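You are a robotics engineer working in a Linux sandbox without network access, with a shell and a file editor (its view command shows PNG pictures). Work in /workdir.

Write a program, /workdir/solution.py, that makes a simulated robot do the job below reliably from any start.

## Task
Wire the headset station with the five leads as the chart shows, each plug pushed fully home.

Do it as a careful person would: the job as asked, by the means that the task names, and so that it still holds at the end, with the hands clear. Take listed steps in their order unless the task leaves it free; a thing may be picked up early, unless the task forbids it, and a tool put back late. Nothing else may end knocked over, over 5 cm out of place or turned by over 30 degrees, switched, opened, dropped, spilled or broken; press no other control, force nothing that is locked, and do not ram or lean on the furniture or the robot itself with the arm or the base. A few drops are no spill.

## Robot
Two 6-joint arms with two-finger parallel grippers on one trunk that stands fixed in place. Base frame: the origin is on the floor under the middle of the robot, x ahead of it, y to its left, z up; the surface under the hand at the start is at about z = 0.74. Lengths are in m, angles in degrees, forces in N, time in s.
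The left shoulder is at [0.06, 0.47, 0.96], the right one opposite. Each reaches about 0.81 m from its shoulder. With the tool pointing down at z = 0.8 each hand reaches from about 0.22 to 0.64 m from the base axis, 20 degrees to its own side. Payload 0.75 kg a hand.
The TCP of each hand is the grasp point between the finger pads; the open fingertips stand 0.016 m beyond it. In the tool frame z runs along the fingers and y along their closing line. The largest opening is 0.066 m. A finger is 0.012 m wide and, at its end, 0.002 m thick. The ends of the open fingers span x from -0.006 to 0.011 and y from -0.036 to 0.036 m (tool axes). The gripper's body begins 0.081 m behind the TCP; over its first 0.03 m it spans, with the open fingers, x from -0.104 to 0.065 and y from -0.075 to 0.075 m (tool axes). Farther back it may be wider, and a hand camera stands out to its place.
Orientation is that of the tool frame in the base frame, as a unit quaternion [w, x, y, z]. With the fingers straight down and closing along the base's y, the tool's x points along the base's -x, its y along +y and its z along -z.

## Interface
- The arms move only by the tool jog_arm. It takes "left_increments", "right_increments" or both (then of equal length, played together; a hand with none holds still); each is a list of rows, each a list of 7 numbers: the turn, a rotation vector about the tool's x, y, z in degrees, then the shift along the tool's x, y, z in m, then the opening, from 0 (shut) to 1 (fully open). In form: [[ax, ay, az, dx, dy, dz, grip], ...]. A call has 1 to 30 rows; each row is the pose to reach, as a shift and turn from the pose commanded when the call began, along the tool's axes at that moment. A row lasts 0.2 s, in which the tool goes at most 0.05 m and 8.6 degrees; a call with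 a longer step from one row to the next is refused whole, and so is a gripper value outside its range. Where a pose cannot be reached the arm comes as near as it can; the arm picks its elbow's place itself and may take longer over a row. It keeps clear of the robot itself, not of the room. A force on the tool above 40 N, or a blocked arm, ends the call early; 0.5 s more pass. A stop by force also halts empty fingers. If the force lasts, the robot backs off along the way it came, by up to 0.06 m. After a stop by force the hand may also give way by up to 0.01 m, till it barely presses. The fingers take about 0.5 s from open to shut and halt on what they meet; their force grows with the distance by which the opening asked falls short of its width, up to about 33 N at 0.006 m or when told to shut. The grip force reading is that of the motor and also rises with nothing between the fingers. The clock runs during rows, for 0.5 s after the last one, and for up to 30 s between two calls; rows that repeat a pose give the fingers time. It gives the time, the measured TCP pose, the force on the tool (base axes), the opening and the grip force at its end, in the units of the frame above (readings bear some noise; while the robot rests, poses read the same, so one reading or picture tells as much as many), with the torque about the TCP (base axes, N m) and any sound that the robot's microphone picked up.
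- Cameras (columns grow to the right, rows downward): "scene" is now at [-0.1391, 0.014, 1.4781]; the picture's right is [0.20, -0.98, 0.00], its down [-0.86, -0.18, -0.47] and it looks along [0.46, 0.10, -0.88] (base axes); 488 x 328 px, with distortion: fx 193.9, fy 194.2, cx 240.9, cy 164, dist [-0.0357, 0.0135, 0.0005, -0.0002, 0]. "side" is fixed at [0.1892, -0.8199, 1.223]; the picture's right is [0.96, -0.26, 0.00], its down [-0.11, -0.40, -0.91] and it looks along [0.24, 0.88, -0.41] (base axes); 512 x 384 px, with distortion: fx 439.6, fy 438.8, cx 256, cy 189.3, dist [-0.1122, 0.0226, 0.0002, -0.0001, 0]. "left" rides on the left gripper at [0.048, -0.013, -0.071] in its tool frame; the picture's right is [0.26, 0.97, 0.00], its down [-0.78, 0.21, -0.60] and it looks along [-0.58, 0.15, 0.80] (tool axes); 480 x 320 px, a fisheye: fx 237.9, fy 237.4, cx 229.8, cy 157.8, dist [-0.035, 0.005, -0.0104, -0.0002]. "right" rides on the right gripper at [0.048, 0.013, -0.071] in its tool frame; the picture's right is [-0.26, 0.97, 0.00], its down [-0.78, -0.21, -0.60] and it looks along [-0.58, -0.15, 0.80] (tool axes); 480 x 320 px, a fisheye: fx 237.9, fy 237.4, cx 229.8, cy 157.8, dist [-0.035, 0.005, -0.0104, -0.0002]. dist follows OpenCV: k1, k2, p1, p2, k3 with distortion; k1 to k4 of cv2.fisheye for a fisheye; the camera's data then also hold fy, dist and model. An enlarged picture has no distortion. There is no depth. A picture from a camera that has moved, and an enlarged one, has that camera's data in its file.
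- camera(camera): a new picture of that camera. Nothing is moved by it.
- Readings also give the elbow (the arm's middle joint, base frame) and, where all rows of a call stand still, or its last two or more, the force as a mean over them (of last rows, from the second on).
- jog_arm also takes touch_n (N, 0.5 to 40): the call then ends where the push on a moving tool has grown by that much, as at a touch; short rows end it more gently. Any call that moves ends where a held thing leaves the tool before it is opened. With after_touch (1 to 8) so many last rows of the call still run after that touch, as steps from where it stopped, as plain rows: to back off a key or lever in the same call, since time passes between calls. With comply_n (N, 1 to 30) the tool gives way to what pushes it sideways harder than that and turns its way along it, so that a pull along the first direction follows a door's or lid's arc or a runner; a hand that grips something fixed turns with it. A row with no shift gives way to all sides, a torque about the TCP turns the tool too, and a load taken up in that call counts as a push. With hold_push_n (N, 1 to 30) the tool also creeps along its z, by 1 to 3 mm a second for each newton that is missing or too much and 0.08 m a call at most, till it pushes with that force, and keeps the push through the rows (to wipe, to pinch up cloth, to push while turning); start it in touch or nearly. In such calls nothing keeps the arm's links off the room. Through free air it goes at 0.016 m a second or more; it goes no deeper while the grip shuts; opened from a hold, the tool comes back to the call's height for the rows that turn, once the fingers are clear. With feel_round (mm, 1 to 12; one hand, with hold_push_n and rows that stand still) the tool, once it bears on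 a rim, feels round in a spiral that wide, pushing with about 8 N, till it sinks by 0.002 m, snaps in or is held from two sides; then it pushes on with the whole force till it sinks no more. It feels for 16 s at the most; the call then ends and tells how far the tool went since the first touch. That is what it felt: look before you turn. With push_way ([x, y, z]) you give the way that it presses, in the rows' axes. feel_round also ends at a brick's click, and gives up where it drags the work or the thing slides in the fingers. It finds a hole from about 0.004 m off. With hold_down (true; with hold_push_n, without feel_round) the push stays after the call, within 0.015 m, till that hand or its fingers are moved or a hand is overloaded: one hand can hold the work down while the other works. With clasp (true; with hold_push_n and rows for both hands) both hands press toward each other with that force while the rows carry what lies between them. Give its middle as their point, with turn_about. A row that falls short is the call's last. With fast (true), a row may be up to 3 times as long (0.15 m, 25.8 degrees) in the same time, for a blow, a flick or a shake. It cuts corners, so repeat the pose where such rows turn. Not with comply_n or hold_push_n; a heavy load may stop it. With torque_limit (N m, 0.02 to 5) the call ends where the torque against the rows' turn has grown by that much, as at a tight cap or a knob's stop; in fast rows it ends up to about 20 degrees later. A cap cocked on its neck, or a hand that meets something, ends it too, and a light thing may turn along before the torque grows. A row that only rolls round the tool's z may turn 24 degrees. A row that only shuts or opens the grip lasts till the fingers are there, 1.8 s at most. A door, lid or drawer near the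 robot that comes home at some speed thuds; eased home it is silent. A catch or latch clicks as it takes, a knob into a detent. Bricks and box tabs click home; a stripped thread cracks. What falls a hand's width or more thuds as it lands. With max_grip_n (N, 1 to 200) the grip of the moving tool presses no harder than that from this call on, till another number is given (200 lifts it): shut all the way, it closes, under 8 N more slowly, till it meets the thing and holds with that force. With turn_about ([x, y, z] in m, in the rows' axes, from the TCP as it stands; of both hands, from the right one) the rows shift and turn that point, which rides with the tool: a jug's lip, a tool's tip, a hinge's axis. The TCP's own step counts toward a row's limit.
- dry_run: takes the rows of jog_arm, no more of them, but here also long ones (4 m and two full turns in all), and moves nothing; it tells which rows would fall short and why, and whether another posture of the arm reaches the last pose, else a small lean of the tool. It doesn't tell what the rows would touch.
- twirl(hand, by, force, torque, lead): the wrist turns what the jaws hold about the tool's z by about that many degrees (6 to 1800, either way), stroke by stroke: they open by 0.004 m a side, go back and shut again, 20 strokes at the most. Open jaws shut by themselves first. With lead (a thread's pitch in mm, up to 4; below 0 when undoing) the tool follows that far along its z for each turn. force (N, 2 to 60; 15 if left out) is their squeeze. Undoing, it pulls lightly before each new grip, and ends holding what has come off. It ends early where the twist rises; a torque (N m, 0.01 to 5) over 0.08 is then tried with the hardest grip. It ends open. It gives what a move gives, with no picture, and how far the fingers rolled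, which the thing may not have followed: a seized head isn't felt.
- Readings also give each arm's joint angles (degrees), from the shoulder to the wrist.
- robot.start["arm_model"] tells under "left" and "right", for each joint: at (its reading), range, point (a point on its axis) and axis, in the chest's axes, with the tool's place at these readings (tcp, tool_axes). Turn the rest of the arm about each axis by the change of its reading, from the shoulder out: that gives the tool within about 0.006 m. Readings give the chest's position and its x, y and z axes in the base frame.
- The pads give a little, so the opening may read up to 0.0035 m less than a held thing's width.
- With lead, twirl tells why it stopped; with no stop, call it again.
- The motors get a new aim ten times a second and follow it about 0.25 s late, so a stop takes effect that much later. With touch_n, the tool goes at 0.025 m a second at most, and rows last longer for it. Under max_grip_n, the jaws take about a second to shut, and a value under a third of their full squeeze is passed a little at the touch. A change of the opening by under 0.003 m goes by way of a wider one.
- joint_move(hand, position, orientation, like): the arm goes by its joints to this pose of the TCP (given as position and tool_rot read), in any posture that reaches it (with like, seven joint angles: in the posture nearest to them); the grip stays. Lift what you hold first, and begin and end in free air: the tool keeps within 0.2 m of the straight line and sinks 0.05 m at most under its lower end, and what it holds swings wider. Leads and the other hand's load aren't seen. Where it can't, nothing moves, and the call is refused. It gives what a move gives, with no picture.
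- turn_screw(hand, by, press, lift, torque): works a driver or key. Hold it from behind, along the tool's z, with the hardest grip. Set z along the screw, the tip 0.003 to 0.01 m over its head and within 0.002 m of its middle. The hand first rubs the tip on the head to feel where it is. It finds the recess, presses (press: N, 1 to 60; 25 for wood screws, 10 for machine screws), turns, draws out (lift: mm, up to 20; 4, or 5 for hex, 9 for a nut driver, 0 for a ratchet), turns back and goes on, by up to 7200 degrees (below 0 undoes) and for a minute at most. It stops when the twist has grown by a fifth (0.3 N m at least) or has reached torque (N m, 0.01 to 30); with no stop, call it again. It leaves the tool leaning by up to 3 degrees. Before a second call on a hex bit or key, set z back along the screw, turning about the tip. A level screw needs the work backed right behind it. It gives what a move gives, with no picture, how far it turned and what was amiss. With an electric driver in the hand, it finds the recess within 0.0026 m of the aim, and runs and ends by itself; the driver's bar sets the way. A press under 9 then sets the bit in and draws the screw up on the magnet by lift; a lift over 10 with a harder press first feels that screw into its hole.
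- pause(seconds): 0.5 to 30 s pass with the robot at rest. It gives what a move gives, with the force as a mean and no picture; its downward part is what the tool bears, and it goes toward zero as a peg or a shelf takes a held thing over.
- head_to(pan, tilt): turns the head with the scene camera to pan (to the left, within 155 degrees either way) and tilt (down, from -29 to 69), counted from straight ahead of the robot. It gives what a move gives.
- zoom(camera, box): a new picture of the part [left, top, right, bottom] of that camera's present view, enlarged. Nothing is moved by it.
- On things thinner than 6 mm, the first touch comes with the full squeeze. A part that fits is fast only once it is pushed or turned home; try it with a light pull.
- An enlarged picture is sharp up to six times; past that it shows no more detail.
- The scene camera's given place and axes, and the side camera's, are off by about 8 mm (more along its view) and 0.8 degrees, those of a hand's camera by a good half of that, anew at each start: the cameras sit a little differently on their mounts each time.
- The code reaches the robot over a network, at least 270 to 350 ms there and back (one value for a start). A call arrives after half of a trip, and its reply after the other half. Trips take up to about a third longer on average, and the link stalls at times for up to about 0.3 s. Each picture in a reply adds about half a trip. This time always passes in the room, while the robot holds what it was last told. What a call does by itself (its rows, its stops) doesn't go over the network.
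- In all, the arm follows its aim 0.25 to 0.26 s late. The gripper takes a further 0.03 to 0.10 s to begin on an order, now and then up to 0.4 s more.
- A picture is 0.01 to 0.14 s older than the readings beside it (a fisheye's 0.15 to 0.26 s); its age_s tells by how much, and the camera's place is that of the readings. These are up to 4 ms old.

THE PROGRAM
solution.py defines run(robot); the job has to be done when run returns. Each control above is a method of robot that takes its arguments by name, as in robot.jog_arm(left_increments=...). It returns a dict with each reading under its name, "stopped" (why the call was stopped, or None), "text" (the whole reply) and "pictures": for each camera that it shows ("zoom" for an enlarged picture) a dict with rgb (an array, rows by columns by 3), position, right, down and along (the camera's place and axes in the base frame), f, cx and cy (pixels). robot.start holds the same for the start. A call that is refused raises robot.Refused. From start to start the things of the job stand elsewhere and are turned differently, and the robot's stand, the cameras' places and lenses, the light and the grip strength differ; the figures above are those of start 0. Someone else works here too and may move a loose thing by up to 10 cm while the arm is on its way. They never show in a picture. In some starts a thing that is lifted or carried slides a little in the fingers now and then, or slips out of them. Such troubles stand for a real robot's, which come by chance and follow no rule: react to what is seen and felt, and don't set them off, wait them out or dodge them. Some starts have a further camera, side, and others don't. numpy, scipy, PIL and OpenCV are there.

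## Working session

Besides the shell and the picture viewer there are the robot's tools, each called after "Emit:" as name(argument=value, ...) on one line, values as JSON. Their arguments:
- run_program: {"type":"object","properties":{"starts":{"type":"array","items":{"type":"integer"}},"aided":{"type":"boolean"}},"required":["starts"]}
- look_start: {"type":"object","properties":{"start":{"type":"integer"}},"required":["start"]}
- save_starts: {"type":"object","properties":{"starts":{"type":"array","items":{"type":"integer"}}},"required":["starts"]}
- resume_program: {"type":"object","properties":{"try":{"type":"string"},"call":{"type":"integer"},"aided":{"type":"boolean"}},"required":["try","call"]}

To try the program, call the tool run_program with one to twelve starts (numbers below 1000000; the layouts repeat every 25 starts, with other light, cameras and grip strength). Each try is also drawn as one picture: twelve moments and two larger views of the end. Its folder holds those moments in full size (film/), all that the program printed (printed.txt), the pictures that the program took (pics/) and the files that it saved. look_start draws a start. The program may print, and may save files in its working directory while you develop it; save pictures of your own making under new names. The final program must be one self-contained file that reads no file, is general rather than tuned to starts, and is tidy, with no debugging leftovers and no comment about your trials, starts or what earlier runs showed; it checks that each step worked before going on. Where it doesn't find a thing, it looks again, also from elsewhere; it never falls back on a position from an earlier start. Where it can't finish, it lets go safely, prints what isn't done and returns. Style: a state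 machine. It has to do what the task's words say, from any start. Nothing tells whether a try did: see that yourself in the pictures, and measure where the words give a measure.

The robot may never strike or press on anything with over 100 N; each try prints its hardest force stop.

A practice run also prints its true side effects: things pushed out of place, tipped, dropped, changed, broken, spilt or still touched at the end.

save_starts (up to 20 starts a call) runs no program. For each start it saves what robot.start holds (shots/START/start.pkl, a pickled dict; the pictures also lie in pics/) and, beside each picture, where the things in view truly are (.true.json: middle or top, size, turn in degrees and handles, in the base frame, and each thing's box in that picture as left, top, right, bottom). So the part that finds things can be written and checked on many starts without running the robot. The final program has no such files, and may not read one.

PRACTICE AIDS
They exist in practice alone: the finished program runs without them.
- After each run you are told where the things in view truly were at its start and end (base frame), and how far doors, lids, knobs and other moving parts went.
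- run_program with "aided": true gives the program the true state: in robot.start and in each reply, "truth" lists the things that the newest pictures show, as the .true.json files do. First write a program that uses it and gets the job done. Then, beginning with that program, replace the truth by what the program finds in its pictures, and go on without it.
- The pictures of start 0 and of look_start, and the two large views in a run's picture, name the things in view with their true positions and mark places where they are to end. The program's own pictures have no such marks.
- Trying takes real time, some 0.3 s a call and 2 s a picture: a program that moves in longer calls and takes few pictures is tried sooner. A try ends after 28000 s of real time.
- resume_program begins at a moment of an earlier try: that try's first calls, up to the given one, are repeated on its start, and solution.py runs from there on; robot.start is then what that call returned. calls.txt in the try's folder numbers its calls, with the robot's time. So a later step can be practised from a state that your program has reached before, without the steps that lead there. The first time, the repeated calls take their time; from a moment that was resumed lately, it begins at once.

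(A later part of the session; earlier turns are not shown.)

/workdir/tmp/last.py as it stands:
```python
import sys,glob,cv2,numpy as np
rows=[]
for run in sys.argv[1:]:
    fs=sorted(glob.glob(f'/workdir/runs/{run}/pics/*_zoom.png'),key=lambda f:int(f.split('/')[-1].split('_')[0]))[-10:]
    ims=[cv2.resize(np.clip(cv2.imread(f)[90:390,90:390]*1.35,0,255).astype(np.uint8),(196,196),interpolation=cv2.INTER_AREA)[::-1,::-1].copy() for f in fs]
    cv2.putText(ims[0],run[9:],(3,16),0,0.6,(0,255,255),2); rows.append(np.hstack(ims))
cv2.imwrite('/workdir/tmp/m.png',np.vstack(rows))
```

Emit:
run_program(starts=[212,213,214,215,216,217,218,219,220,221,222,223])

```text
start 212: the program ran to its end; ended at 1049 s after 391 calls; force stops 0; side effects: none; picture: runs/044_start212/film.png
truly, at the start (base frame, m): white lead middle [0.279, 0.017, 0.743]; white plug middle [0.355, 0.085, 0.744], turned -62.0 degrees; white plug middle [0.381, 0.045, 0.745], turned -62.0 degrees; red lead middle [0.308, -0.301, 0.743]; red plug middle [0.389, -0.234, 0.746], turned -64.0 degrees; red plug middle [0.41, -0.277, 0.746], turned -64.0 degrees; black lead middle [0.305, 0.121, 0.743]; black plug middle [0.41, 0.178, 0.745], turned -73.0 degrees; black plug middle [0.424, 0.132, 0.745], turned -73.0 degrees; blue lead middle [0.344, 0.332, 0.743]; blue plug middle [0.449, 0.342, 0.745], turned -98.0 degrees; blue plug middle [0.443, 0.295, 0.745], turned -98.0 degrees; yellow lead middle [0.312, -0.096, 0.743]; yellow plug middle [0.414, -0.072, 0.746], turned -90.0 degrees; yellow plug middle [0.414, -0.12, 0.746], turned -90.0 degrees; wiring chart middle [0.725, 0.056, 0.873], turned -86.0 degrees
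truly, at the end (base frame, m): white lead middle [0.371, 0.298, 0.757]; white plug middle [0.469, 0.355, 0.768], turned -88.0 degrees; white plug middle [0.469, 0.241, 0.769], turned -90.0 degrees; red lead middle [0.379, 0.141, 0.759]; red plug middle [0.47, 0.09, 0.769], turned -91.0 degrees; red plug middle [0.47, 0.189, 0.769], turned -90.0 degrees; black lead middle [0.363, -0.06, 0.755]; black plug middle [0.469, 0.04, 0.768], turned -90.0 degrees; black plug middle [0.469, -0.16, 0.768], turned -90.0 degrees; blue lead middle [0.369, -0.059, 0.756]; blue plug middle [0.469, -0.01, 0.769], turned -90.0 degrees; blue plug middle [0.469, -0.108, 0.768], turned -90.0 degrees; yellow lead middle [0.374, -0.271, 0.755]; yellow plug middle [0.473, -0.212, 0.768], turned -90.0 degrees; yellow plug middle [0.473, -0.33, 0.768], turned -90.0 degrees

start 213: the program ran to its end; ended at 1281 s after 473 calls; force stops 0; side effects: none; picture: runs/044_start213/film.png
truly, at the start (base frame, m): white lead middle [0.357, 0.001, 0.743]; white plug middle [0.456, 0.026, 0.744], turned -89.0 degrees; white plug middle [0.46, -0.022, 0.745], turned -89.0 degrees; red lead middle [0.369, -0.298, 0.743]; red plug middle [0.469, -0.266, 0.746], turned -85.0 degrees; red plug middle [0.473, -0.314, 0.746], turned -85.0 degrees; black lead middle [0.355, 0.107, 0.743]; black plug middle [0.469, 0.142, 0.745], turned -85.0 degrees; black plug middle [0.474, 0.094, 0.745], turned -85.0 degrees; blue lead middle [0.417, 0.403, 0.743]; blue plug middle [0.512, 0.358, 0.745], turned -129.0 degrees; blue plug middle [0.483, 0.32, 0.745], turned -128.0 degrees; yellow lead middle [0.381, -0.14, 0.743]; yellow plug middle [0.463, -0.074, 0.746], turned -64.0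 degrees; yellow plug middle [0.483, -0.117, 0.746], turned -64.0 degrees
truly, at the end (base frame, m): white lead middle [0.421, 0.296, 0.756]; white plug middle [0.519, 0.354, 0.768], turned -86.0 degrees; white plug middle [0.519, 0.241, 0.769], turned -90.0 degrees; red lead middle [0.429, 0.141, 0.759]; red plug middle [0.52, 0.09, 0.769], turned -91.0 degrees; red plug middle [0.52, 0.189, 0.769], turned -90.0 degrees; black lead middle [0.413, -0.059, 0.755]; black plug middle [0.519, 0.04, 0.768], turned -89.0 degrees; black plug middle [0.519, -0.16, 0.768], turned -91.0 degrees; blue lead middle [0.431, -0.056, 0.756]; blue plug middle [0.519, -0.108, 0.768], turned -91.0 degrees; blue plug middle [0.519, -0.01, 0.769], turned -90.0 degrees; yellow lead middle [0.424, -0.271, 0.756]; yellow plug middle [0.523, -0.212, 0.769], turned -90.0 degrees; yellow plug middle [0.523, -0.33, 0.768], turned -90.0 degrees
blue lead, link unit USB: the plug has swivelled in the fingers

start 214: the program ran to its end; ended at 1194 s after 436 calls; force stops 0; side effects: none; picture: runs/044_start214/film.png
truly, at the start (base frame, m): white lead middle [0.396, 0.012, 0.742]; white plug middle [0.477, 0.081, 0.744], turned -82.0 degrees; white plug middle [0.487, 0.034, 0.745], turned -82.0 degrees; red lead middle [0.416, -0.309, 0.743]; red plug middle [0.508, -0.258, 0.746], turned -74.0 degrees; red plug middle [0.521, -0.305, 0.746], turned -74.0 degrees; black lead middle [0.276, 0.106, 0.743]; black plug middle [0.393, 0.082, 0.745], turned -113.0 degrees; black plug middle [0.374, 0.038, 0.745], turned -113.0 degrees; blue lead middle [0.286, 0.231, 0.743]; blue plug middle [0.383, 0.27, 0.745], turned -81.0 degrees; blue plug middle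 [0.391, 0.223, 0.745], turned -81.0 degrees; yellow lead middle [0.328, -0.233, 0.743]; yellow plug middle [0.414, -0.171, 0.746], turned -68.0 degrees; yellow plug middle [0.432, -0.216, 0.746], turned -68.0 degrees
truly, at the end (base frame, m): white lead middle [0.427, 0.225, 0.756]; white plug middle [0.519, 0.304, 0.768], turned -86.0 degrees; white plug middle [0.519, 0.191, 0.769], turned -90.0 degrees; red lead middle [0.429, 0.091, 0.758]; red plug middle [0.52, 0.041, 0.769], turned -92.0 degrees; red plug middle [0.52, 0.139, 0.768], turned -90.0 degrees; black lead middle [0.43, -0.109, 0.759]; black plug middle [0.519, -0.21, 0.769], turned -91.0 degrees; black plug middle [0.519, -0.01, 0.769], turned -90.0 degrees; blue lead middle [0.419, -0.107, 0.754]; blue plug middle [0.519, -0.06, 0.768], turned -90.0 degrees; blue plug middle [0.519, -0.157, 0.768], turned -92.0 degrees; yellow lead middle [0.424, -0.322, 0.755]; yellow plug middle [0.523, -0.262, 0.768], turned -90.0 degrees; yellow plug middle [0.523, -0.38, 0.768], turned -90.0 degrees

start 215: the program ran to its end; ended at 1292 s after 467 calls; force stops 0; side effects: none; picture: runs/044_start215/film.png
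truly, at the start (base frame, m): white lead middle [0.353, -0.061, 0.743]; white plug middle [0.447, -0.021, 0.744], turned -80.0 degrees; white plug middle [0.458, -0.068, 0.745], turned -80.0 degrees; red lead middle [0.377, -0.298, 0.743]; red plug middle [0.482, -0.304, 0.746], turned -107.0 degrees; red plug middle [0.468, -0.35, 0.746], turned -107.0 degrees; black lead middle [0.336, 0.096, 0.743]; black plug middle [0.435, 0.163, 0.745], turned -68.0 degrees; black plug middle [0.453, 0.119, 0.745], turned -68.0 degrees; blue lead middle [0.345, 0.344, 0.743]; blue plug middle [0.447, 0.32, 0.745], turned -117.0 degrees; blue plug middle [0.425, 0.277, 0.745], turned -117.0 degrees; yellow lead middle [0.381, -0.209, 0.743]; yellow plug middle [0.454, -0.134, 0.746], turned -57.0 degrees; yellow plug middle [0.48, -0.174, 0.746], turned -57.0 degrees
truly, at the end (base frame, m): white lead middle [0.421, 0.248, 0.756]; white plug middle [0.519, 0.304, 0.768], turned -88.0 degrees; white plug middle [0.519, 0.191, 0.768], turned -90.0 degrees; red lead middle [0.429, 0.091, 0.757]; red plug middle [0.52, 0.04, 0.769], turned -90.0 degrees; red plug middle [0.52, 0.139, 0.768], turned -90.0 degrees; black lead middle [0.431, -0.109, 0.754]; black plug middle [0.519, -0.21, 0.768], turned -91.0 degrees; black plug middle [0.519, -0.01, 0.768], turned -89.0 degrees; blue lead middle [0.428, -0.11, 0.759]; blue plug middle [0.519, -0.158, 0.768], turned -90.0 degrees; blue plug middle [0.519, -0.06, 0.769], turned -90.0 degrees; yellow lead middle [0.424, -0.321, 0.755]; yellow plug middle [0.523, -0.262, 0.768], turned -90.0 degrees; yellow plug middle [0.523, -0.38, 0.768], turned -90.0 degrees

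start 216: the program ran to its end; ended at 1165 s after 444 calls; force stops 0; side effects: none; picture: runs/044_start216/film.png
truly, at the start (base frame, m): white lead middle [0.371, 0.108, 0.743]; white plug middle [0.473, 0.094, 0.744], turned -111.0 degrees; white plug middle [0.458, 0.048, 0.745], turned -111.0 degrees; red lead middle [0.266, -0.098, 0.743]; red plug middle [0.367, -0.071, 0.746], turned -88.0 degrees; red plug middle [0.369, -0.119, 0.746], turned -88.0 degrees; black lead middle [0.354, 0.241, 0.743]; black plug middle [0.462, 0.29, 0.745], turned -77.0 degrees; black plug middle [0.473, 0.244, 0.745], turned -77.0 degrees; blue lead middle [0.308, 0.418, 0.743]; blue plug middle [0.411, 0.44, 0.745], turned -91.0 degrees; blue plug middle [0.41, 0.392, 0.745], turned -91.0 degrees; yellow lead middle [0.29, 0.006, 0.743]; yellow plug middle [0.388, 0.045, 0.746], turned -82.0 degrees; yellow plug middle [0.395, -0.003, 0.746], turned -81.0 degrees
truly, at the end (base frame, m): white lead middle [0.421, 0.397, 0.756]; white plug middle [0.519, 0.455, 0.768], turned -88.0 degrees; white plug middle [0.518, 0.341, 0.769], turned -90.0 degrees; red lead middle [0.42, 0.24, 0.757]; red plug middle [0.52, 0.289, 0.769], turned -90.0 degrees; red plug middle [0.52, 0.19, 0.769], turned -90.0 degrees; black lead middle [0.413, 0.04, 0.755]; black plug middle [0.519, 0.14, 0.769], turned -88.0 degrees; black plug middle [0.519, -0.06, 0.768], turned -90.0 degrees; blue lead middle [0.419, 0.041, 0.757]; blue plug middle [0.519, 0.09, 0.769], turned -90.0 degrees; blue plug middle [0.519, -0.008, 0.769], turned -90.0 degrees; yellow lead middle [0.424, -0.171, 0.755]; yellow plug middle [0.523, -0.112, 0.768], turned -90.0 degrees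; yellow plug middle [0.523, -0.23, 0.768], turned -91.0 degrees

start 217: the program ran to its end; ended at 1241 s after 457 calls; force stops 0; side effects: none; picture: runs/044_start217/film.png
truly, at the start (base frame, m): white lead middle [0.304, 0.068, 0.743]; white plug middle [0.406, 0.08, 0.744], turned -97.0 degrees; white plug middle [0.403, 0.032, 0.745], turned -97.0 degrees; red lead middle [0.31, -0.194, 0.743]; red plug middle [0.415, -0.196, 0.746], turned -104.0 degrees; red plug middle [0.404, -0.243, 0.746], turned -104.0 degrees; black lead middle [0.292, 0.257, 0.743]; black plug middle [0.408, 0.229, 0.745], turned -115.0 degrees; black plug middle [0.387, 0.186, 0.745], turned -115.0 degrees; blue lead middle [0.33, 0.404, 0.743]; blue plug middle [0.432, 0.38, 0.745], turned -116.0 degrees; blue plug middle [0.411, 0.337, 0.745], turned -116.0 degrees; yellow lead middle [0.265, -0.078, 0.743]; yellow plug middle [0.37, -0.092, 0.746], turned -111.0 degrees; yellow plug middle [0.352, -0.137, 0.746], turned -111.0 degrees; wiring chart middle [0.751, 0.019, 0.873], turned -89.0 degrees
truly, at the end (base frame, m): white lead middle [0.371, 0.298, 0.757]; white plug middle [0.47, 0.355, 0.768], turned -89.0 degrees; white plug middle [0.469, 0.241, 0.769], turned -90.0 degrees; red lead middle [0.379, 0.141, 0.759]; red plug middle [0.47, 0.09, 0.769], turned -91.0 degrees; red plug middle [0.47, 0.189, 0.768], turned -90.0 degrees; black lead middle [0.379, -0.058, 0.76]; black plug middle [0.469, -0.16, 0.769], turned -91.0 degrees; black plug middle [0.469, 0.04, 0.768], turned -89.0 degrees; blue lead middle [0.369, -0.06, 0.755]; blue plug middle [0.469, -0.01, 0.768], turned -90.0 degrees; blue plug middle [0.469, -0.108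, 0.769], turned -90.0 degrees; yellow lead middle [0.374, -0.271, 0.755]; yellow plug middle [0.473, -0.212, 0.768], turned -90.0 degrees; yellow plug middle [0.472, -0.33, 0.768], turned -90.0 degrees
white lead, power supply USB: the plug is no longer to be seen
white lead, power supply USB: the plug is no longer to be seen

start 218: the program ran to its end; ended at 1302 s after 485 calls; force stops 0; side effects: none; picture: runs/044_start218/film.png
truly, at the start (base frame, m): white lead middle [0.344, 0.017, 0.743]; white plug middle [0.441, 0.05, 0.744], turned -85.0 degrees; white plug middle [0.448, 0.002, 0.745], turned -85.0 degrees; red lead middle [0.334, -0.299, 0.743]; red plug middle [0.433, -0.266, 0.746], turned -85.0 degrees; red plug middle [0.437, -0.314, 0.746], turned -85.0 degrees; black lead middle [0.324, 0.212, 0.743]; black plug middle [0.433, 0.165, 0.745], turned -125.0 degrees; black plug middle [0.406, 0.126, 0.745], turned -125.0 degrees; blue lead middle [0.347, 0.31, 0.743]; blue plug middle [0.452, 0.316, 0.745], turned -100.0 degrees; blue plug middle [0.444, 0.268, 0.745], turned -100.0 degrees; yellow lead middle [0.326, -0.072, 0.743]; yellow plug middle [0.428, -0.048, 0.746], turned -90.0 degrees; yellow plug middle [0.428, -0.096, 0.746], turned -90.0 degrees
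truly, at the end (base frame, m): white lead middle [0.421, 0.293, 0.756]; white plug middle [0.519, 0.354, 0.768], turned -86.0 degrees; white plug middle [0.519, 0.241, 0.769], turned -90.0 degrees; red lead middle [0.42, 0.139, 0.756]; red plug middle [0.52, 0.189, 0.768], turned -89.0 degrees; red plug middle [0.52, 0.09, 0.769], turned -90.0 degrees; black lead middle [0.413, -0.06, 0.756]; black plug middle [0.519, 0.039, 0.769], turned -88.0 degrees; black plug middle [0.519, -0.16, 0.769], turned -91.0 degrees; blue lead middle [0.419, -0.057, 0.757]; blue plug middle [0.519, -0.01, 0.769], turned -91.0 degrees; blue plug middle [0.519, -0.108, 0.769], turned -90.0 degrees; yellow lead middle [0.424, -0.27, 0.755]; yellow plug middle [0.523, -0.212, 0.769], turned -90.0 degrees; yellow plug middle [0.523, -0.33, 0.768], turned -90.0 degrees
blue lead, link unit USB: the plug is to be drawn out by its lead

start 219: the program ran to its end; ended at 1103 s after 426 calls; force stops 0; side effects: none; picture: runs/044_start219/film.png
truly, at the start (base frame, m): white lead middle [0.324, 0.133, 0.743]; white plug middle [0.423, 0.16, 0.744], turned -88.0 degrees; white plug middle [0.428, 0.113, 0.745], turned -88.0 degrees; red lead middle [0.388, -0.313, 0.743]; red plug middle [0.472, -0.25, 0.746], turned -67.0 degrees; red plug middle [0.491, -0.294, 0.746], turned -67.0 degrees; black lead middle [0.307, 0.257, 0.743]; black plug middle [0.43, 0.248, 0.745], turned -126.0 degrees; black plug middle [0.402, 0.209, 0.745], turned -126.0 degrees; blue lead middle [0.25, 0.311, 0.742]; blue plug middle [0.343, 0.361, 0.745], turned -75.0 degrees; blue plug middle [0.355, 0.314, 0.745], turned -75.0 degrees; yellow lead middle [0.374, -0.022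, 0.743]; yellow plug middle [0.471, -0.062, 0.746], turned -126.0 degrees; yellow plug middle [0.443, -0.101, 0.746], turned -126.0 degrees
truly, at the end (base frame, m): white lead middle [0.421, 0.347, 0.756]; white plug middle [0.518, 0.404, 0.768], turned -87.0 degrees; white plug middle [0.519, 0.291, 0.768], turned -90.0 degrees; red lead middle [0.42, 0.19, 0.757]; red plug middle [0.519, 0.239, 0.769], turned -90.0 degrees; red plug middle [0.52, 0.14, 0.769], turned -90.0 degrees; black lead middle [0.414, -0.019, 0.757]; black plug middle [0.518, 0.09, 0.768], turned -89.0 degrees; black plug middle [0.519, -0.11, 0.769], turned -90.0 degrees; blue lead middle [0.419, -0.009, 0.756]; blue plug middle [0.519, 0.04, 0.769], turned -90.0 degrees; blue plug middle [0.519, -0.058, 0.768], turned -91.0 degrees; yellow lead middle [0.424, -0.221, 0.755]; yellow plug middle [0.523, -0.162, 0.768], turned -90.0 degrees; yellow plug middle [0.523, -0.28, 0.768], turned -90.0 degrees

start 220: the program ran to its end; ended at 1173 s after 443 calls; force stops 0; side effects: none; picture: runs/044_start220/film.png
truly, at the start (base frame, m): white lead middle [0.344, 0.141, 0.743]; white plug middle [0.437, 0.098, 0.744], turned -129.0 degrees; white plug middle [0.409, 0.058, 0.745], turned -129.0 degrees; red lead middle [0.286, -0.191, 0.743]; red plug middle [0.372, -0.131, 0.746], turned -69.0 degrees; red plug middle [0.39, -0.176, 0.746], turned -69.0 degrees; black lead middle [0.349, 0.25, 0.743]; black plug middle [0.458, 0.298, 0.745], turned -78.0 degrees; black plug middle [0.468, 0.251, 0.745], turned -78.0 degrees; blue lead middle [0.379, 0.42, 0.743]; blue plug middle [0.481, 0.443, 0.745], turned -90.0 degrees; blue plug middle [0.481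, 0.395, 0.745], turned -90.0 degrees; yellow lead middle [0.405, -0.07, 0.743]; yellow plug middle [0.497, -0.018, 0.746], turned -74.0 degrees; yellow plug middle [0.51, -0.065, 0.746], turned -74.0 degrees
truly, at the end (base frame, m): white lead middle [0.421, 0.397, 0.757]; white plug middle [0.519, 0.454, 0.768], turned -87.0 degrees; white plug middle [0.519, 0.342, 0.769], turned -90.0 degrees; red lead middle [0.42, 0.24, 0.756]; red plug middle [0.52, 0.289, 0.768], turned -90.0 degrees; red plug middle [0.52, 0.19, 0.769], turned -91.0 degrees; black lead middle [0.413, 0.041, 0.755]; black plug middle [0.519, 0.14, 0.768], turned -89.0 degrees; black plug middle [0.519, -0.06, 0.769], turned -91.0 degrees; blue lead middle [0.428, 0.04, 0.757]; blue plug middle [0.519, -0.008, 0.769], turned -90.0 degrees; blue plug middle [0.519, 0.09, 0.769], turned -88.0 degrees; yellow lead middle [0.424, -0.172, 0.755]; yellow plug middle [0.523, -0.112, 0.768], turned -90.0 degrees; yellow plug middle [0.523, -0.23, 0.768], turned -90.0 degrees

start 221: the program ran to its end; ended at 1179 s after 451 calls; force stops 0; side effects: none; picture: runs/044_start221/film.png
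truly, at the start (base frame, m): white lead middle [0.289, -0.033, 0.743]; white plug middle [0.371, 0.029, 0.744], turned -66.0 degrees; white plug middle [0.393, -0.014, 0.745], turned -66.0 degrees; red lead middle [0.335, -0.308, 0.743]; red plug middle [0.432, -0.268, 0.746], turned -80.0 degrees; red plug middle [0.44, -0.315, 0.746], turned -80.0 degrees; black lead middle [0.323, 0.169, 0.743]; black plug middle [0.442, 0.181, 0.745], turned -96.0 degrees; black plug middle [0.436, 0.133, 0.745], turned -96.0 degrees; blue lead middle [0.258, 0.235, 0.743]; blue plug middle [0.347, 0.291, 0.745], turned -71.0 degrees; blue plug middle [0.363, 0.245, 0.745], turned -71.0 degrees; yellow lead middle [0.295, -0.161, 0.743]; yellow plug middle [0.398, -0.143, 0.746], turned -93.0 degrees; yellow plug middle [0.396, -0.191, 0.746], turned -93.0 degrees
truly, at the end (base frame, m): white lead middle [0.371, 0.298, 0.756]; white plug middle [0.469, 0.354, 0.768], turned -88.0 degrees; white plug middle [0.469, 0.241, 0.769], turned -90.0 degrees; red lead middle [0.379, 0.141, 0.759]; red plug middle [0.47, 0.09, 0.769], turned -92.0 degrees; red plug middle [0.47, 0.189, 0.768], turned -90.0 degrees; black lead middle [0.363, -0.061, 0.755]; black plug middle [0.469, 0.04, 0.768], turned -88.0 degrees; black plug middle [0.469, -0.16, 0.768], turned -91.0 degrees; blue lead middle [0.377, -0.06, 0.757]; blue plug middle [0.469, -0.108, 0.768], turned -90.0 degrees; blue plug middle [0.469, -0.01, 0.769], turned -90.0 degrees; yellow lead middle [0.374, -0.271, 0.755]; yellow plug middle [0.473, -0.212, 0.768], turned -89.0 degrees; yellow plug middle [0.473, -0.33, 0.768], turned -90.0 degrees
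black lead, mini computer VIDEO: the fingers don't get down beside the plug

start 222: the program ran to its end; ended at 1202 s after 448 calls; force stops 0; side effects: none; picture: runs/044_start222/film.png
truly, at the start (base frame, m): white lead middle [0.379, 0.052, 0.743]; white plug middle [0.464, 0.108, 0.744], turned -74.0 degrees; white plug middle [0.484, 0.064, 0.745], turned -70.0 degrees; red lead middle [0.295, -0.175, 0.743]; red plug middle [0.394, -0.141, 0.746], turned -84.0 degrees; red plug middle [0.399, -0.189, 0.746], turned -84.0 degrees; black lead middle [0.276, 0.272, 0.743]; black plug middle [0.388, 0.232, 0.745], turned -121.0 degrees; black plug middle [0.363, 0.191, 0.745], turned -121.0 degrees; blue lead middle [0.358, 0.425, 0.743]; blue plug middle [0.44, 0.491, 0.745], turned -64.0 degrees; blue plug middle [0.461, 0.448, 0.745], turned -64.0 degrees; yellow lead middle [0.349, 0.003, 0.745]; yellow plug middle [0.452, 0.012, 0.747], turned -100.0 degrees; yellow plug middle [0.447, -0.044, 0.746], turned -105.0 degrees
truly, at the end (base frame, m): white lead middle [0.421, 0.394, 0.756]; white plug middle [0.519, 0.454, 0.768], turned -85.0 degrees; white plug middle [0.519, 0.341, 0.769], turned -90.0 degrees; red lead middle [0.42, 0.24, 0.757]; red plug middle [0.52, 0.289, 0.769], turned -89.0 degrees; red plug middle [0.52, 0.19, 0.769], turned -90.0 degrees; black lead middle [0.413, 0.04, 0.755]; black plug middle [0.519, 0.14, 0.769], turned -89.0 degrees; black plug middle [0.519, -0.06, 0.768], turned -91.0 degrees; blue lead middle [0.427, 0.04, 0.756]; blue plug middle [0.519, -0.008, 0.768], turned -90.0 degrees; blue plug middle [0.519, 0.09, 0.768], turned -90.0 degrees; yellow lead middle [0.424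, -0.169, 0.755]; yellow plug middle [0.523, -0.112, 0.769], turned -90.0 degrees; yellow plug middle [0.523, -0.23, 0.768], turned -90.0 degrees

start 223: the program ran to its end; ended at 1414 s after 548 calls; force stops 0; side effects: none; picture: runs/044_start223/film.png
truly, at the start (base frame, m): white lead middle [0.329, 0.082, 0.744]; white plug middle [0.418, 0.038, 0.744], turned -130.0 degrees; white plug middle [0.395, -0.003, 0.745], turned -132.0 degrees; red lead middle [0.3, -0.281, 0.743]; red plug middle [0.376, -0.209, 0.746], turned -60.0 degrees; red plug middle [0.4, -0.251, 0.746], turned -60.0 degrees; black lead middle [0.282, 0.159, 0.743]; black plug middle [0.365, 0.244, 0.745], turned -56.0 degrees; black plug middle [0.392, 0.204, 0.746], turned -55.0 degrees; blue lead middle [0.259, 0.345, 0.743]; blue plug middle [0.365, 0.348, 0.745], turned -101.0 degrees; blue plug middle [0.355, 0.301, 0.745], turned -101.0 degrees; yellow lead middle [0.339, -0.168, 0.743]; yellow plug middle [0.406, -0.087, 0.746], turned -52.0 degrees; yellow plug middle [0.435, -0.125, 0.746], turned -52.0 degrees; cable tie box middle [0.76, 0.49, 0.77], turned -84.0 degrees
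truly, at the end (base frame, m): white lead middle [0.371, 0.347, 0.756]; white plug middle [0.469, 0.405, 0.768], turned -87.0 degrees; white plug middle [0.469, 0.291, 0.769], turned -90.0 degrees; red lead middle [0.371, 0.186, 0.764]; red plug middle [0.47, 0.141, 0.769], turned 89.0 degrees; red plug middle [0.47, 0.239, 0.768], turned -90.0 degrees; black lead middle [0.363, -0.012, 0.754]; black plug middle [0.469, 0.089, 0.768], turned -88.0 degrees; black plug middle [0.469, -0.11, 0.768], turned -91.0 degrees; blue lead middle [0.376, -0.01, 0.757]; blue plug middle [0.469, -0.058, 0.768], turned -90.0 degrees; blue plug middle [0.469, 0.04, 0.769], turned -90.0 degrees; yellow lead middle [0.374, -0.22, 0.755]; yellow plug middle [0.473, -0.162, 0.768], turned -90.0 degrees; yellow plug middle [0.473, -0.28, 0.768], turned -90.0 degrees
red lead, power supply DC: the plug is to be drawn out by its lead
red lead, power supply DC: the plug is to be drawn out by its lead
red lead, power supply DC: the plug is to be drawn out by its lead
red lead, link unit DC: the plug is to be drawn out by its lead
red lead, link unit DC: the plug is to be drawn out by its lead
red lead, link unit DC: the plug is to be drawn out by its lead
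```

```bash
cd /workdir; export OMP_NUM_THREADS=1 OPENBLAS_NUM_THREADS=1; python3 tmp/last.py 044_start21{2,3,4,5,6,7}; cp tmp/m.png tmp/m1.png; python3 tmp/last.py 044_start21{8,9} 044_start22{0,1,2,3}; cp tmp/m.png tmp/m2.png; python3 tmp/top2.py 044_start223 10 30 -0.35 0.5; cp tmp/m.png tmp/m3.png;  python3 tmp/top2.py 044_start218 8 20 -0.4 0.45
```

```text
(no output)
```

View /workdir/tmp/m1.png

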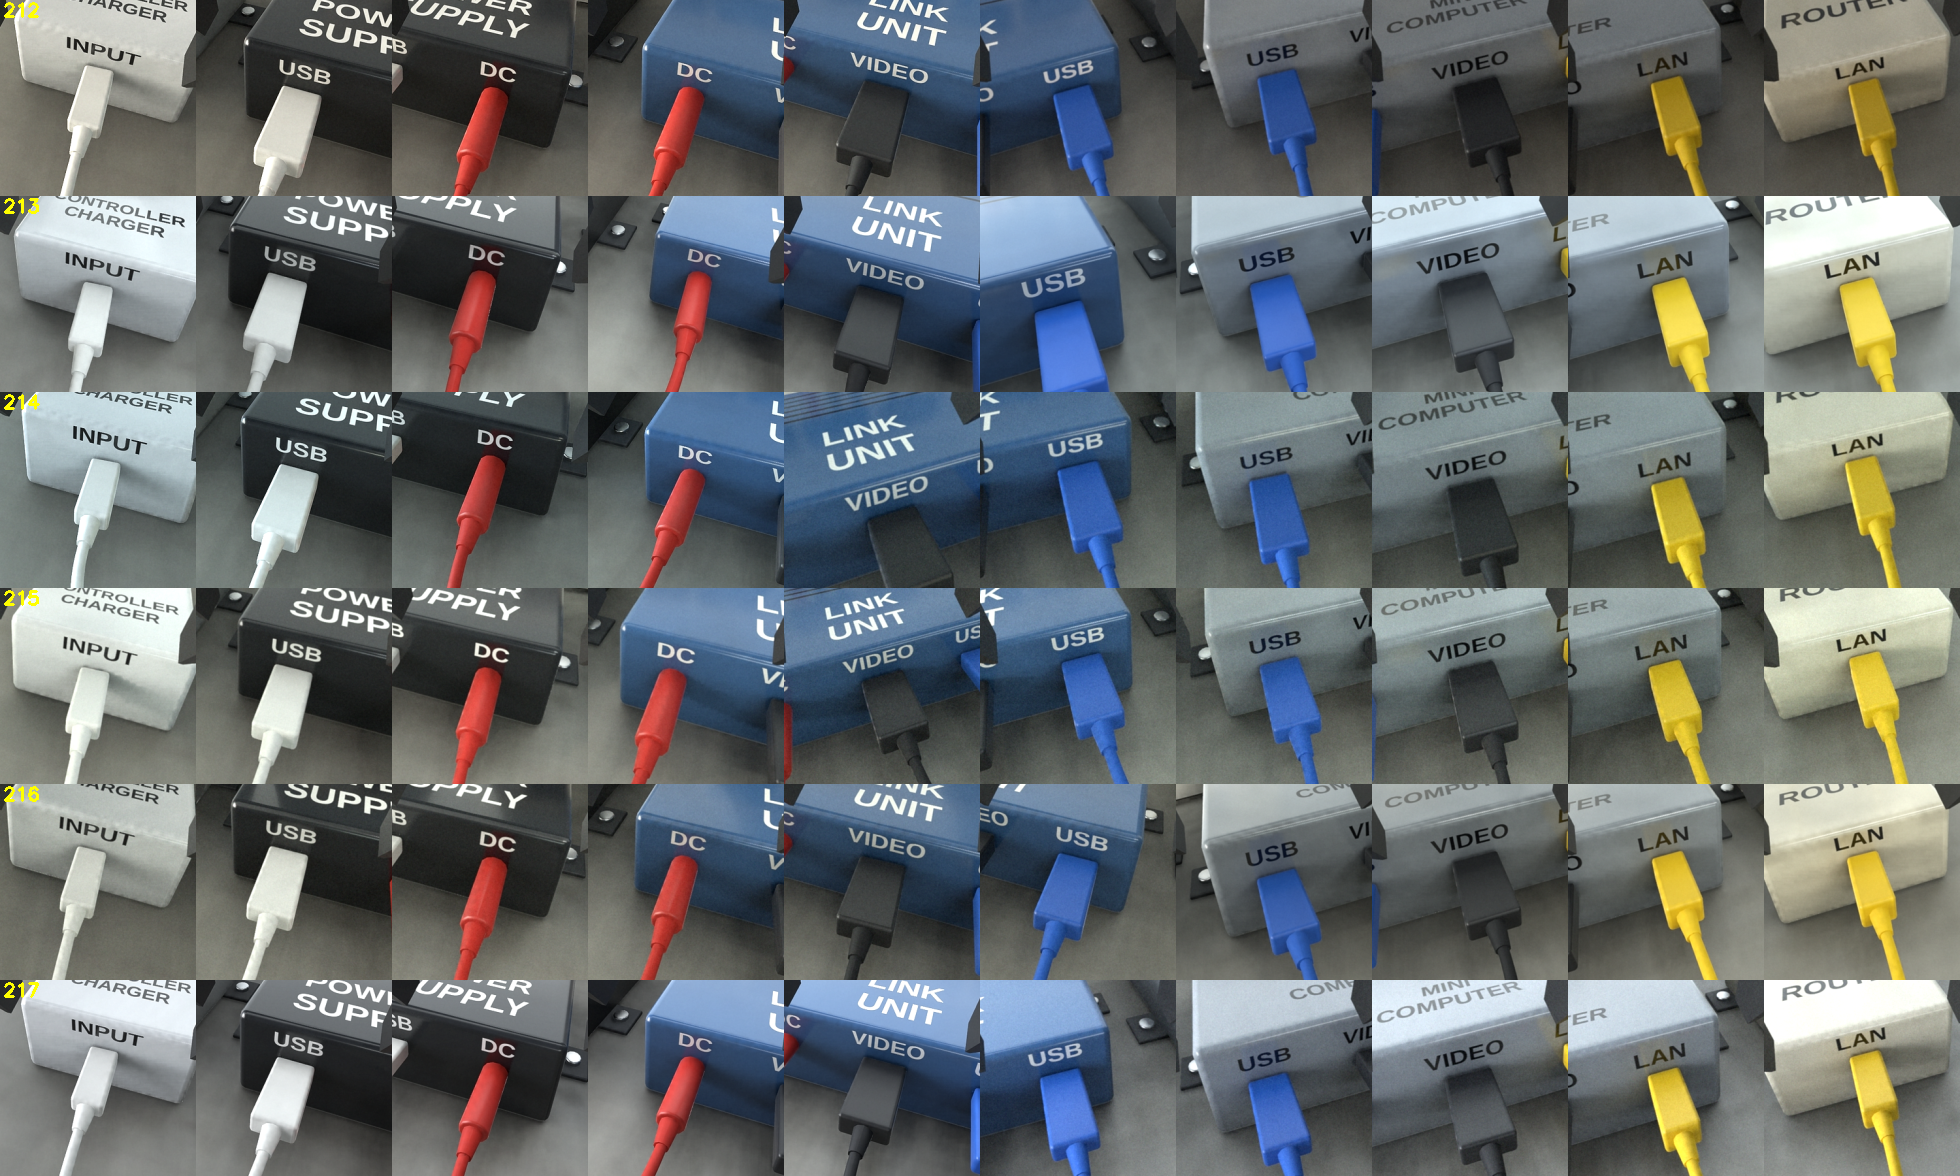

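View /workdir/tmp/m2.png

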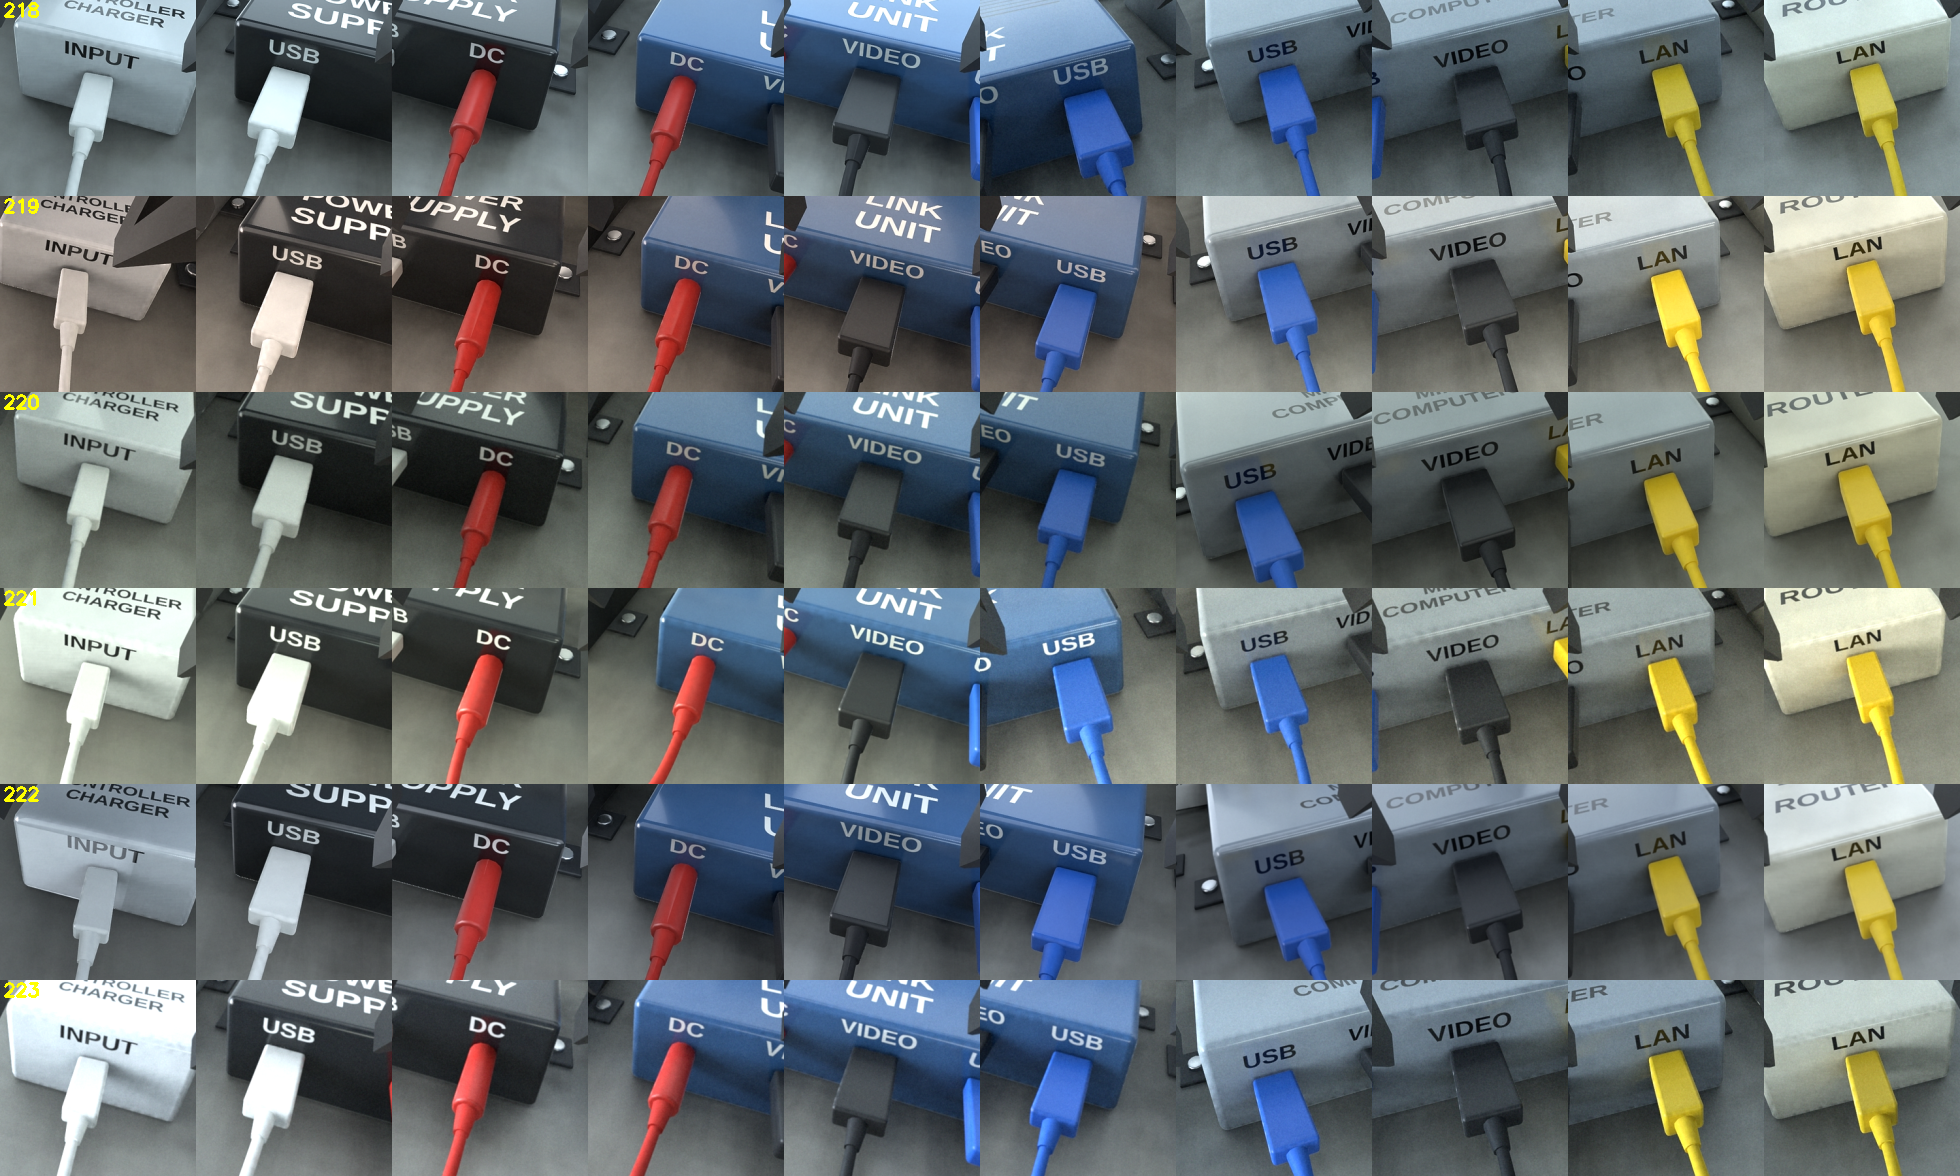

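View /workdir/tmp/m3.png

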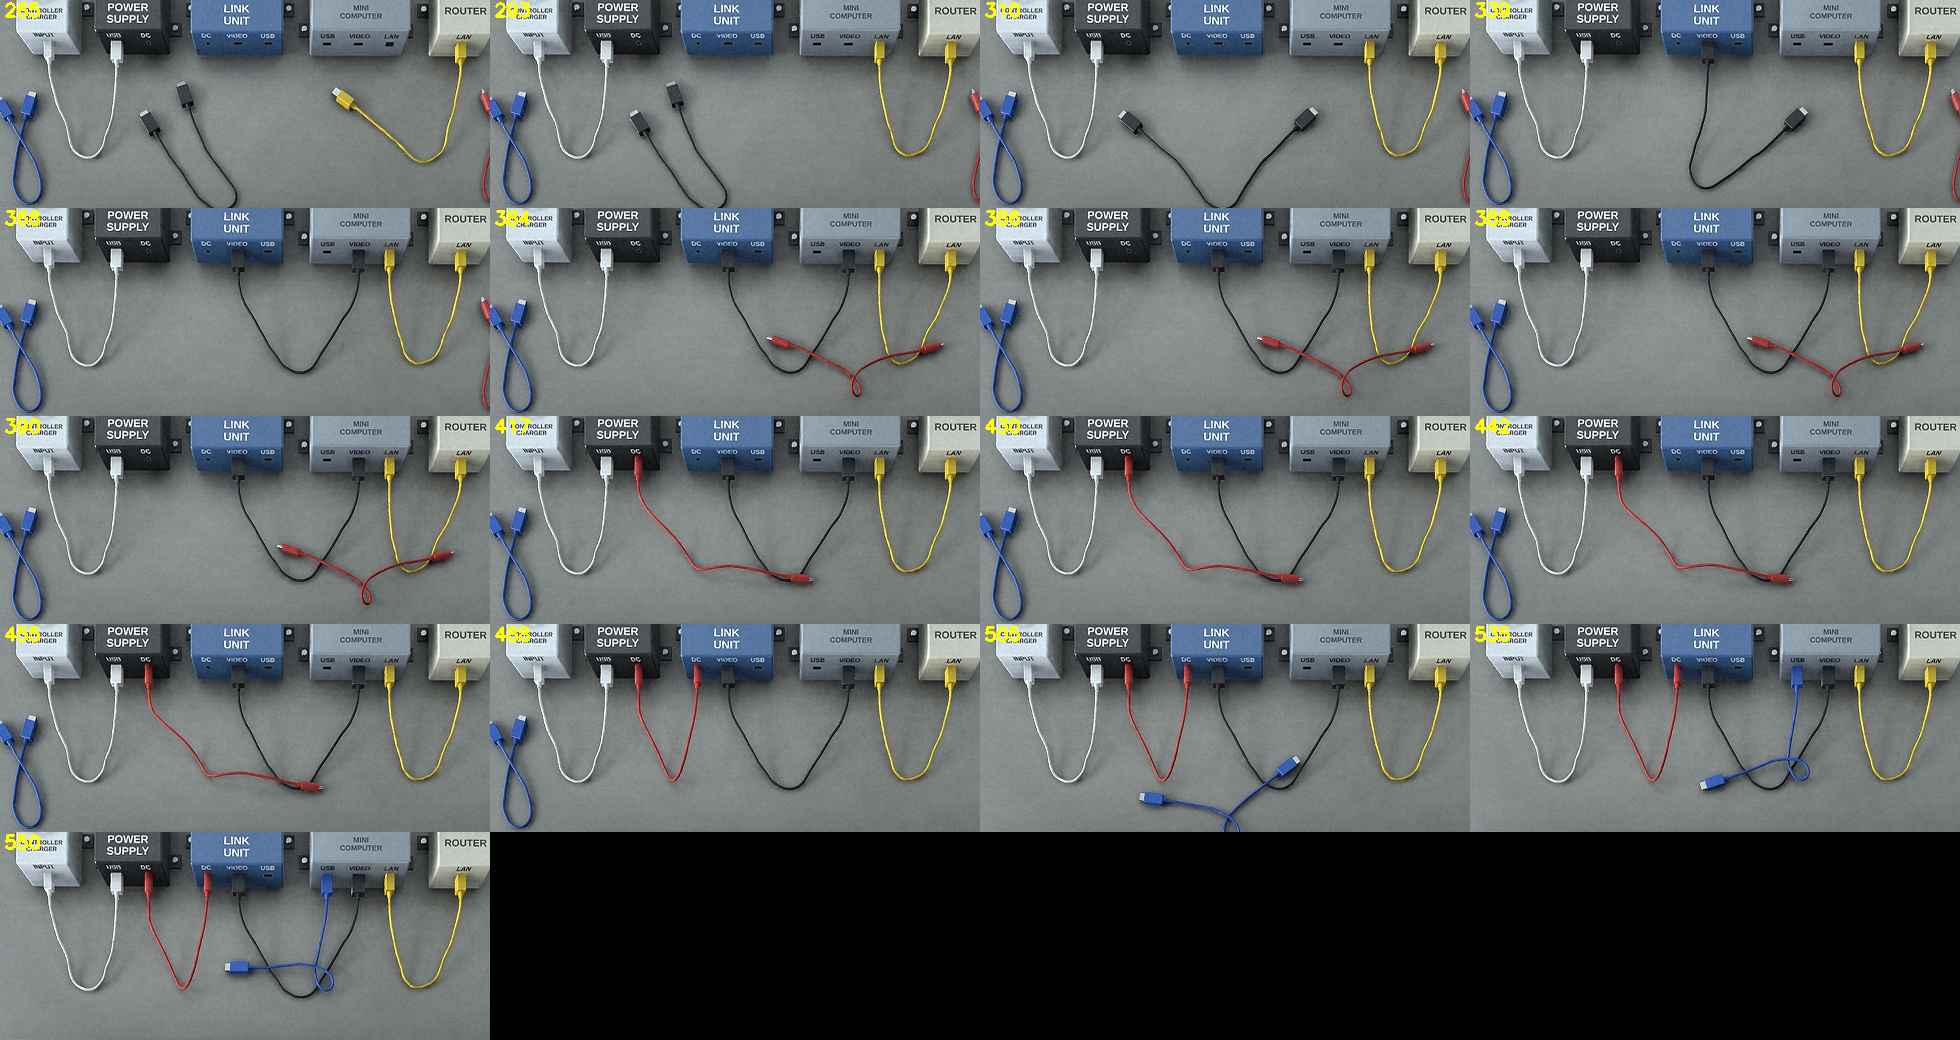

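```bash
cd /workdir && cat src/*.py | cmp - solution.py && cmp solution.py tmp/solution_044.py && echo same && wc -l solution.py && awk 'length>120' solution.py | wc -l && grep -nE "open\(|pickle|truth|imwrite|imread|np\.load|np\.save|TODO|debug|start [0-9]" solution.py | head -20; python -m pyflakes solution.py 2>/dev/null | head; wc -l src/*.py
```

```text
same
2271 solution.py
0
    22 src/00_head.py
    78 src/10_geometry.py
    78 src/15_kinematics.py
   190 src/20_view.py
    27 src/25_glyphs.py
   175 src/30_faces.py
    39 src/35_hand.py
   132 src/40_plugs.py
   111 src/42_station.py
   238 src/45_table.py
   108 src/47_leads.py
   143 src/50_arm.py
    68 src/55_cameras.py
   215 src/60_plan.py
   645 src/70_wiring.py
     2 src/90_run.py
  2271 total
```

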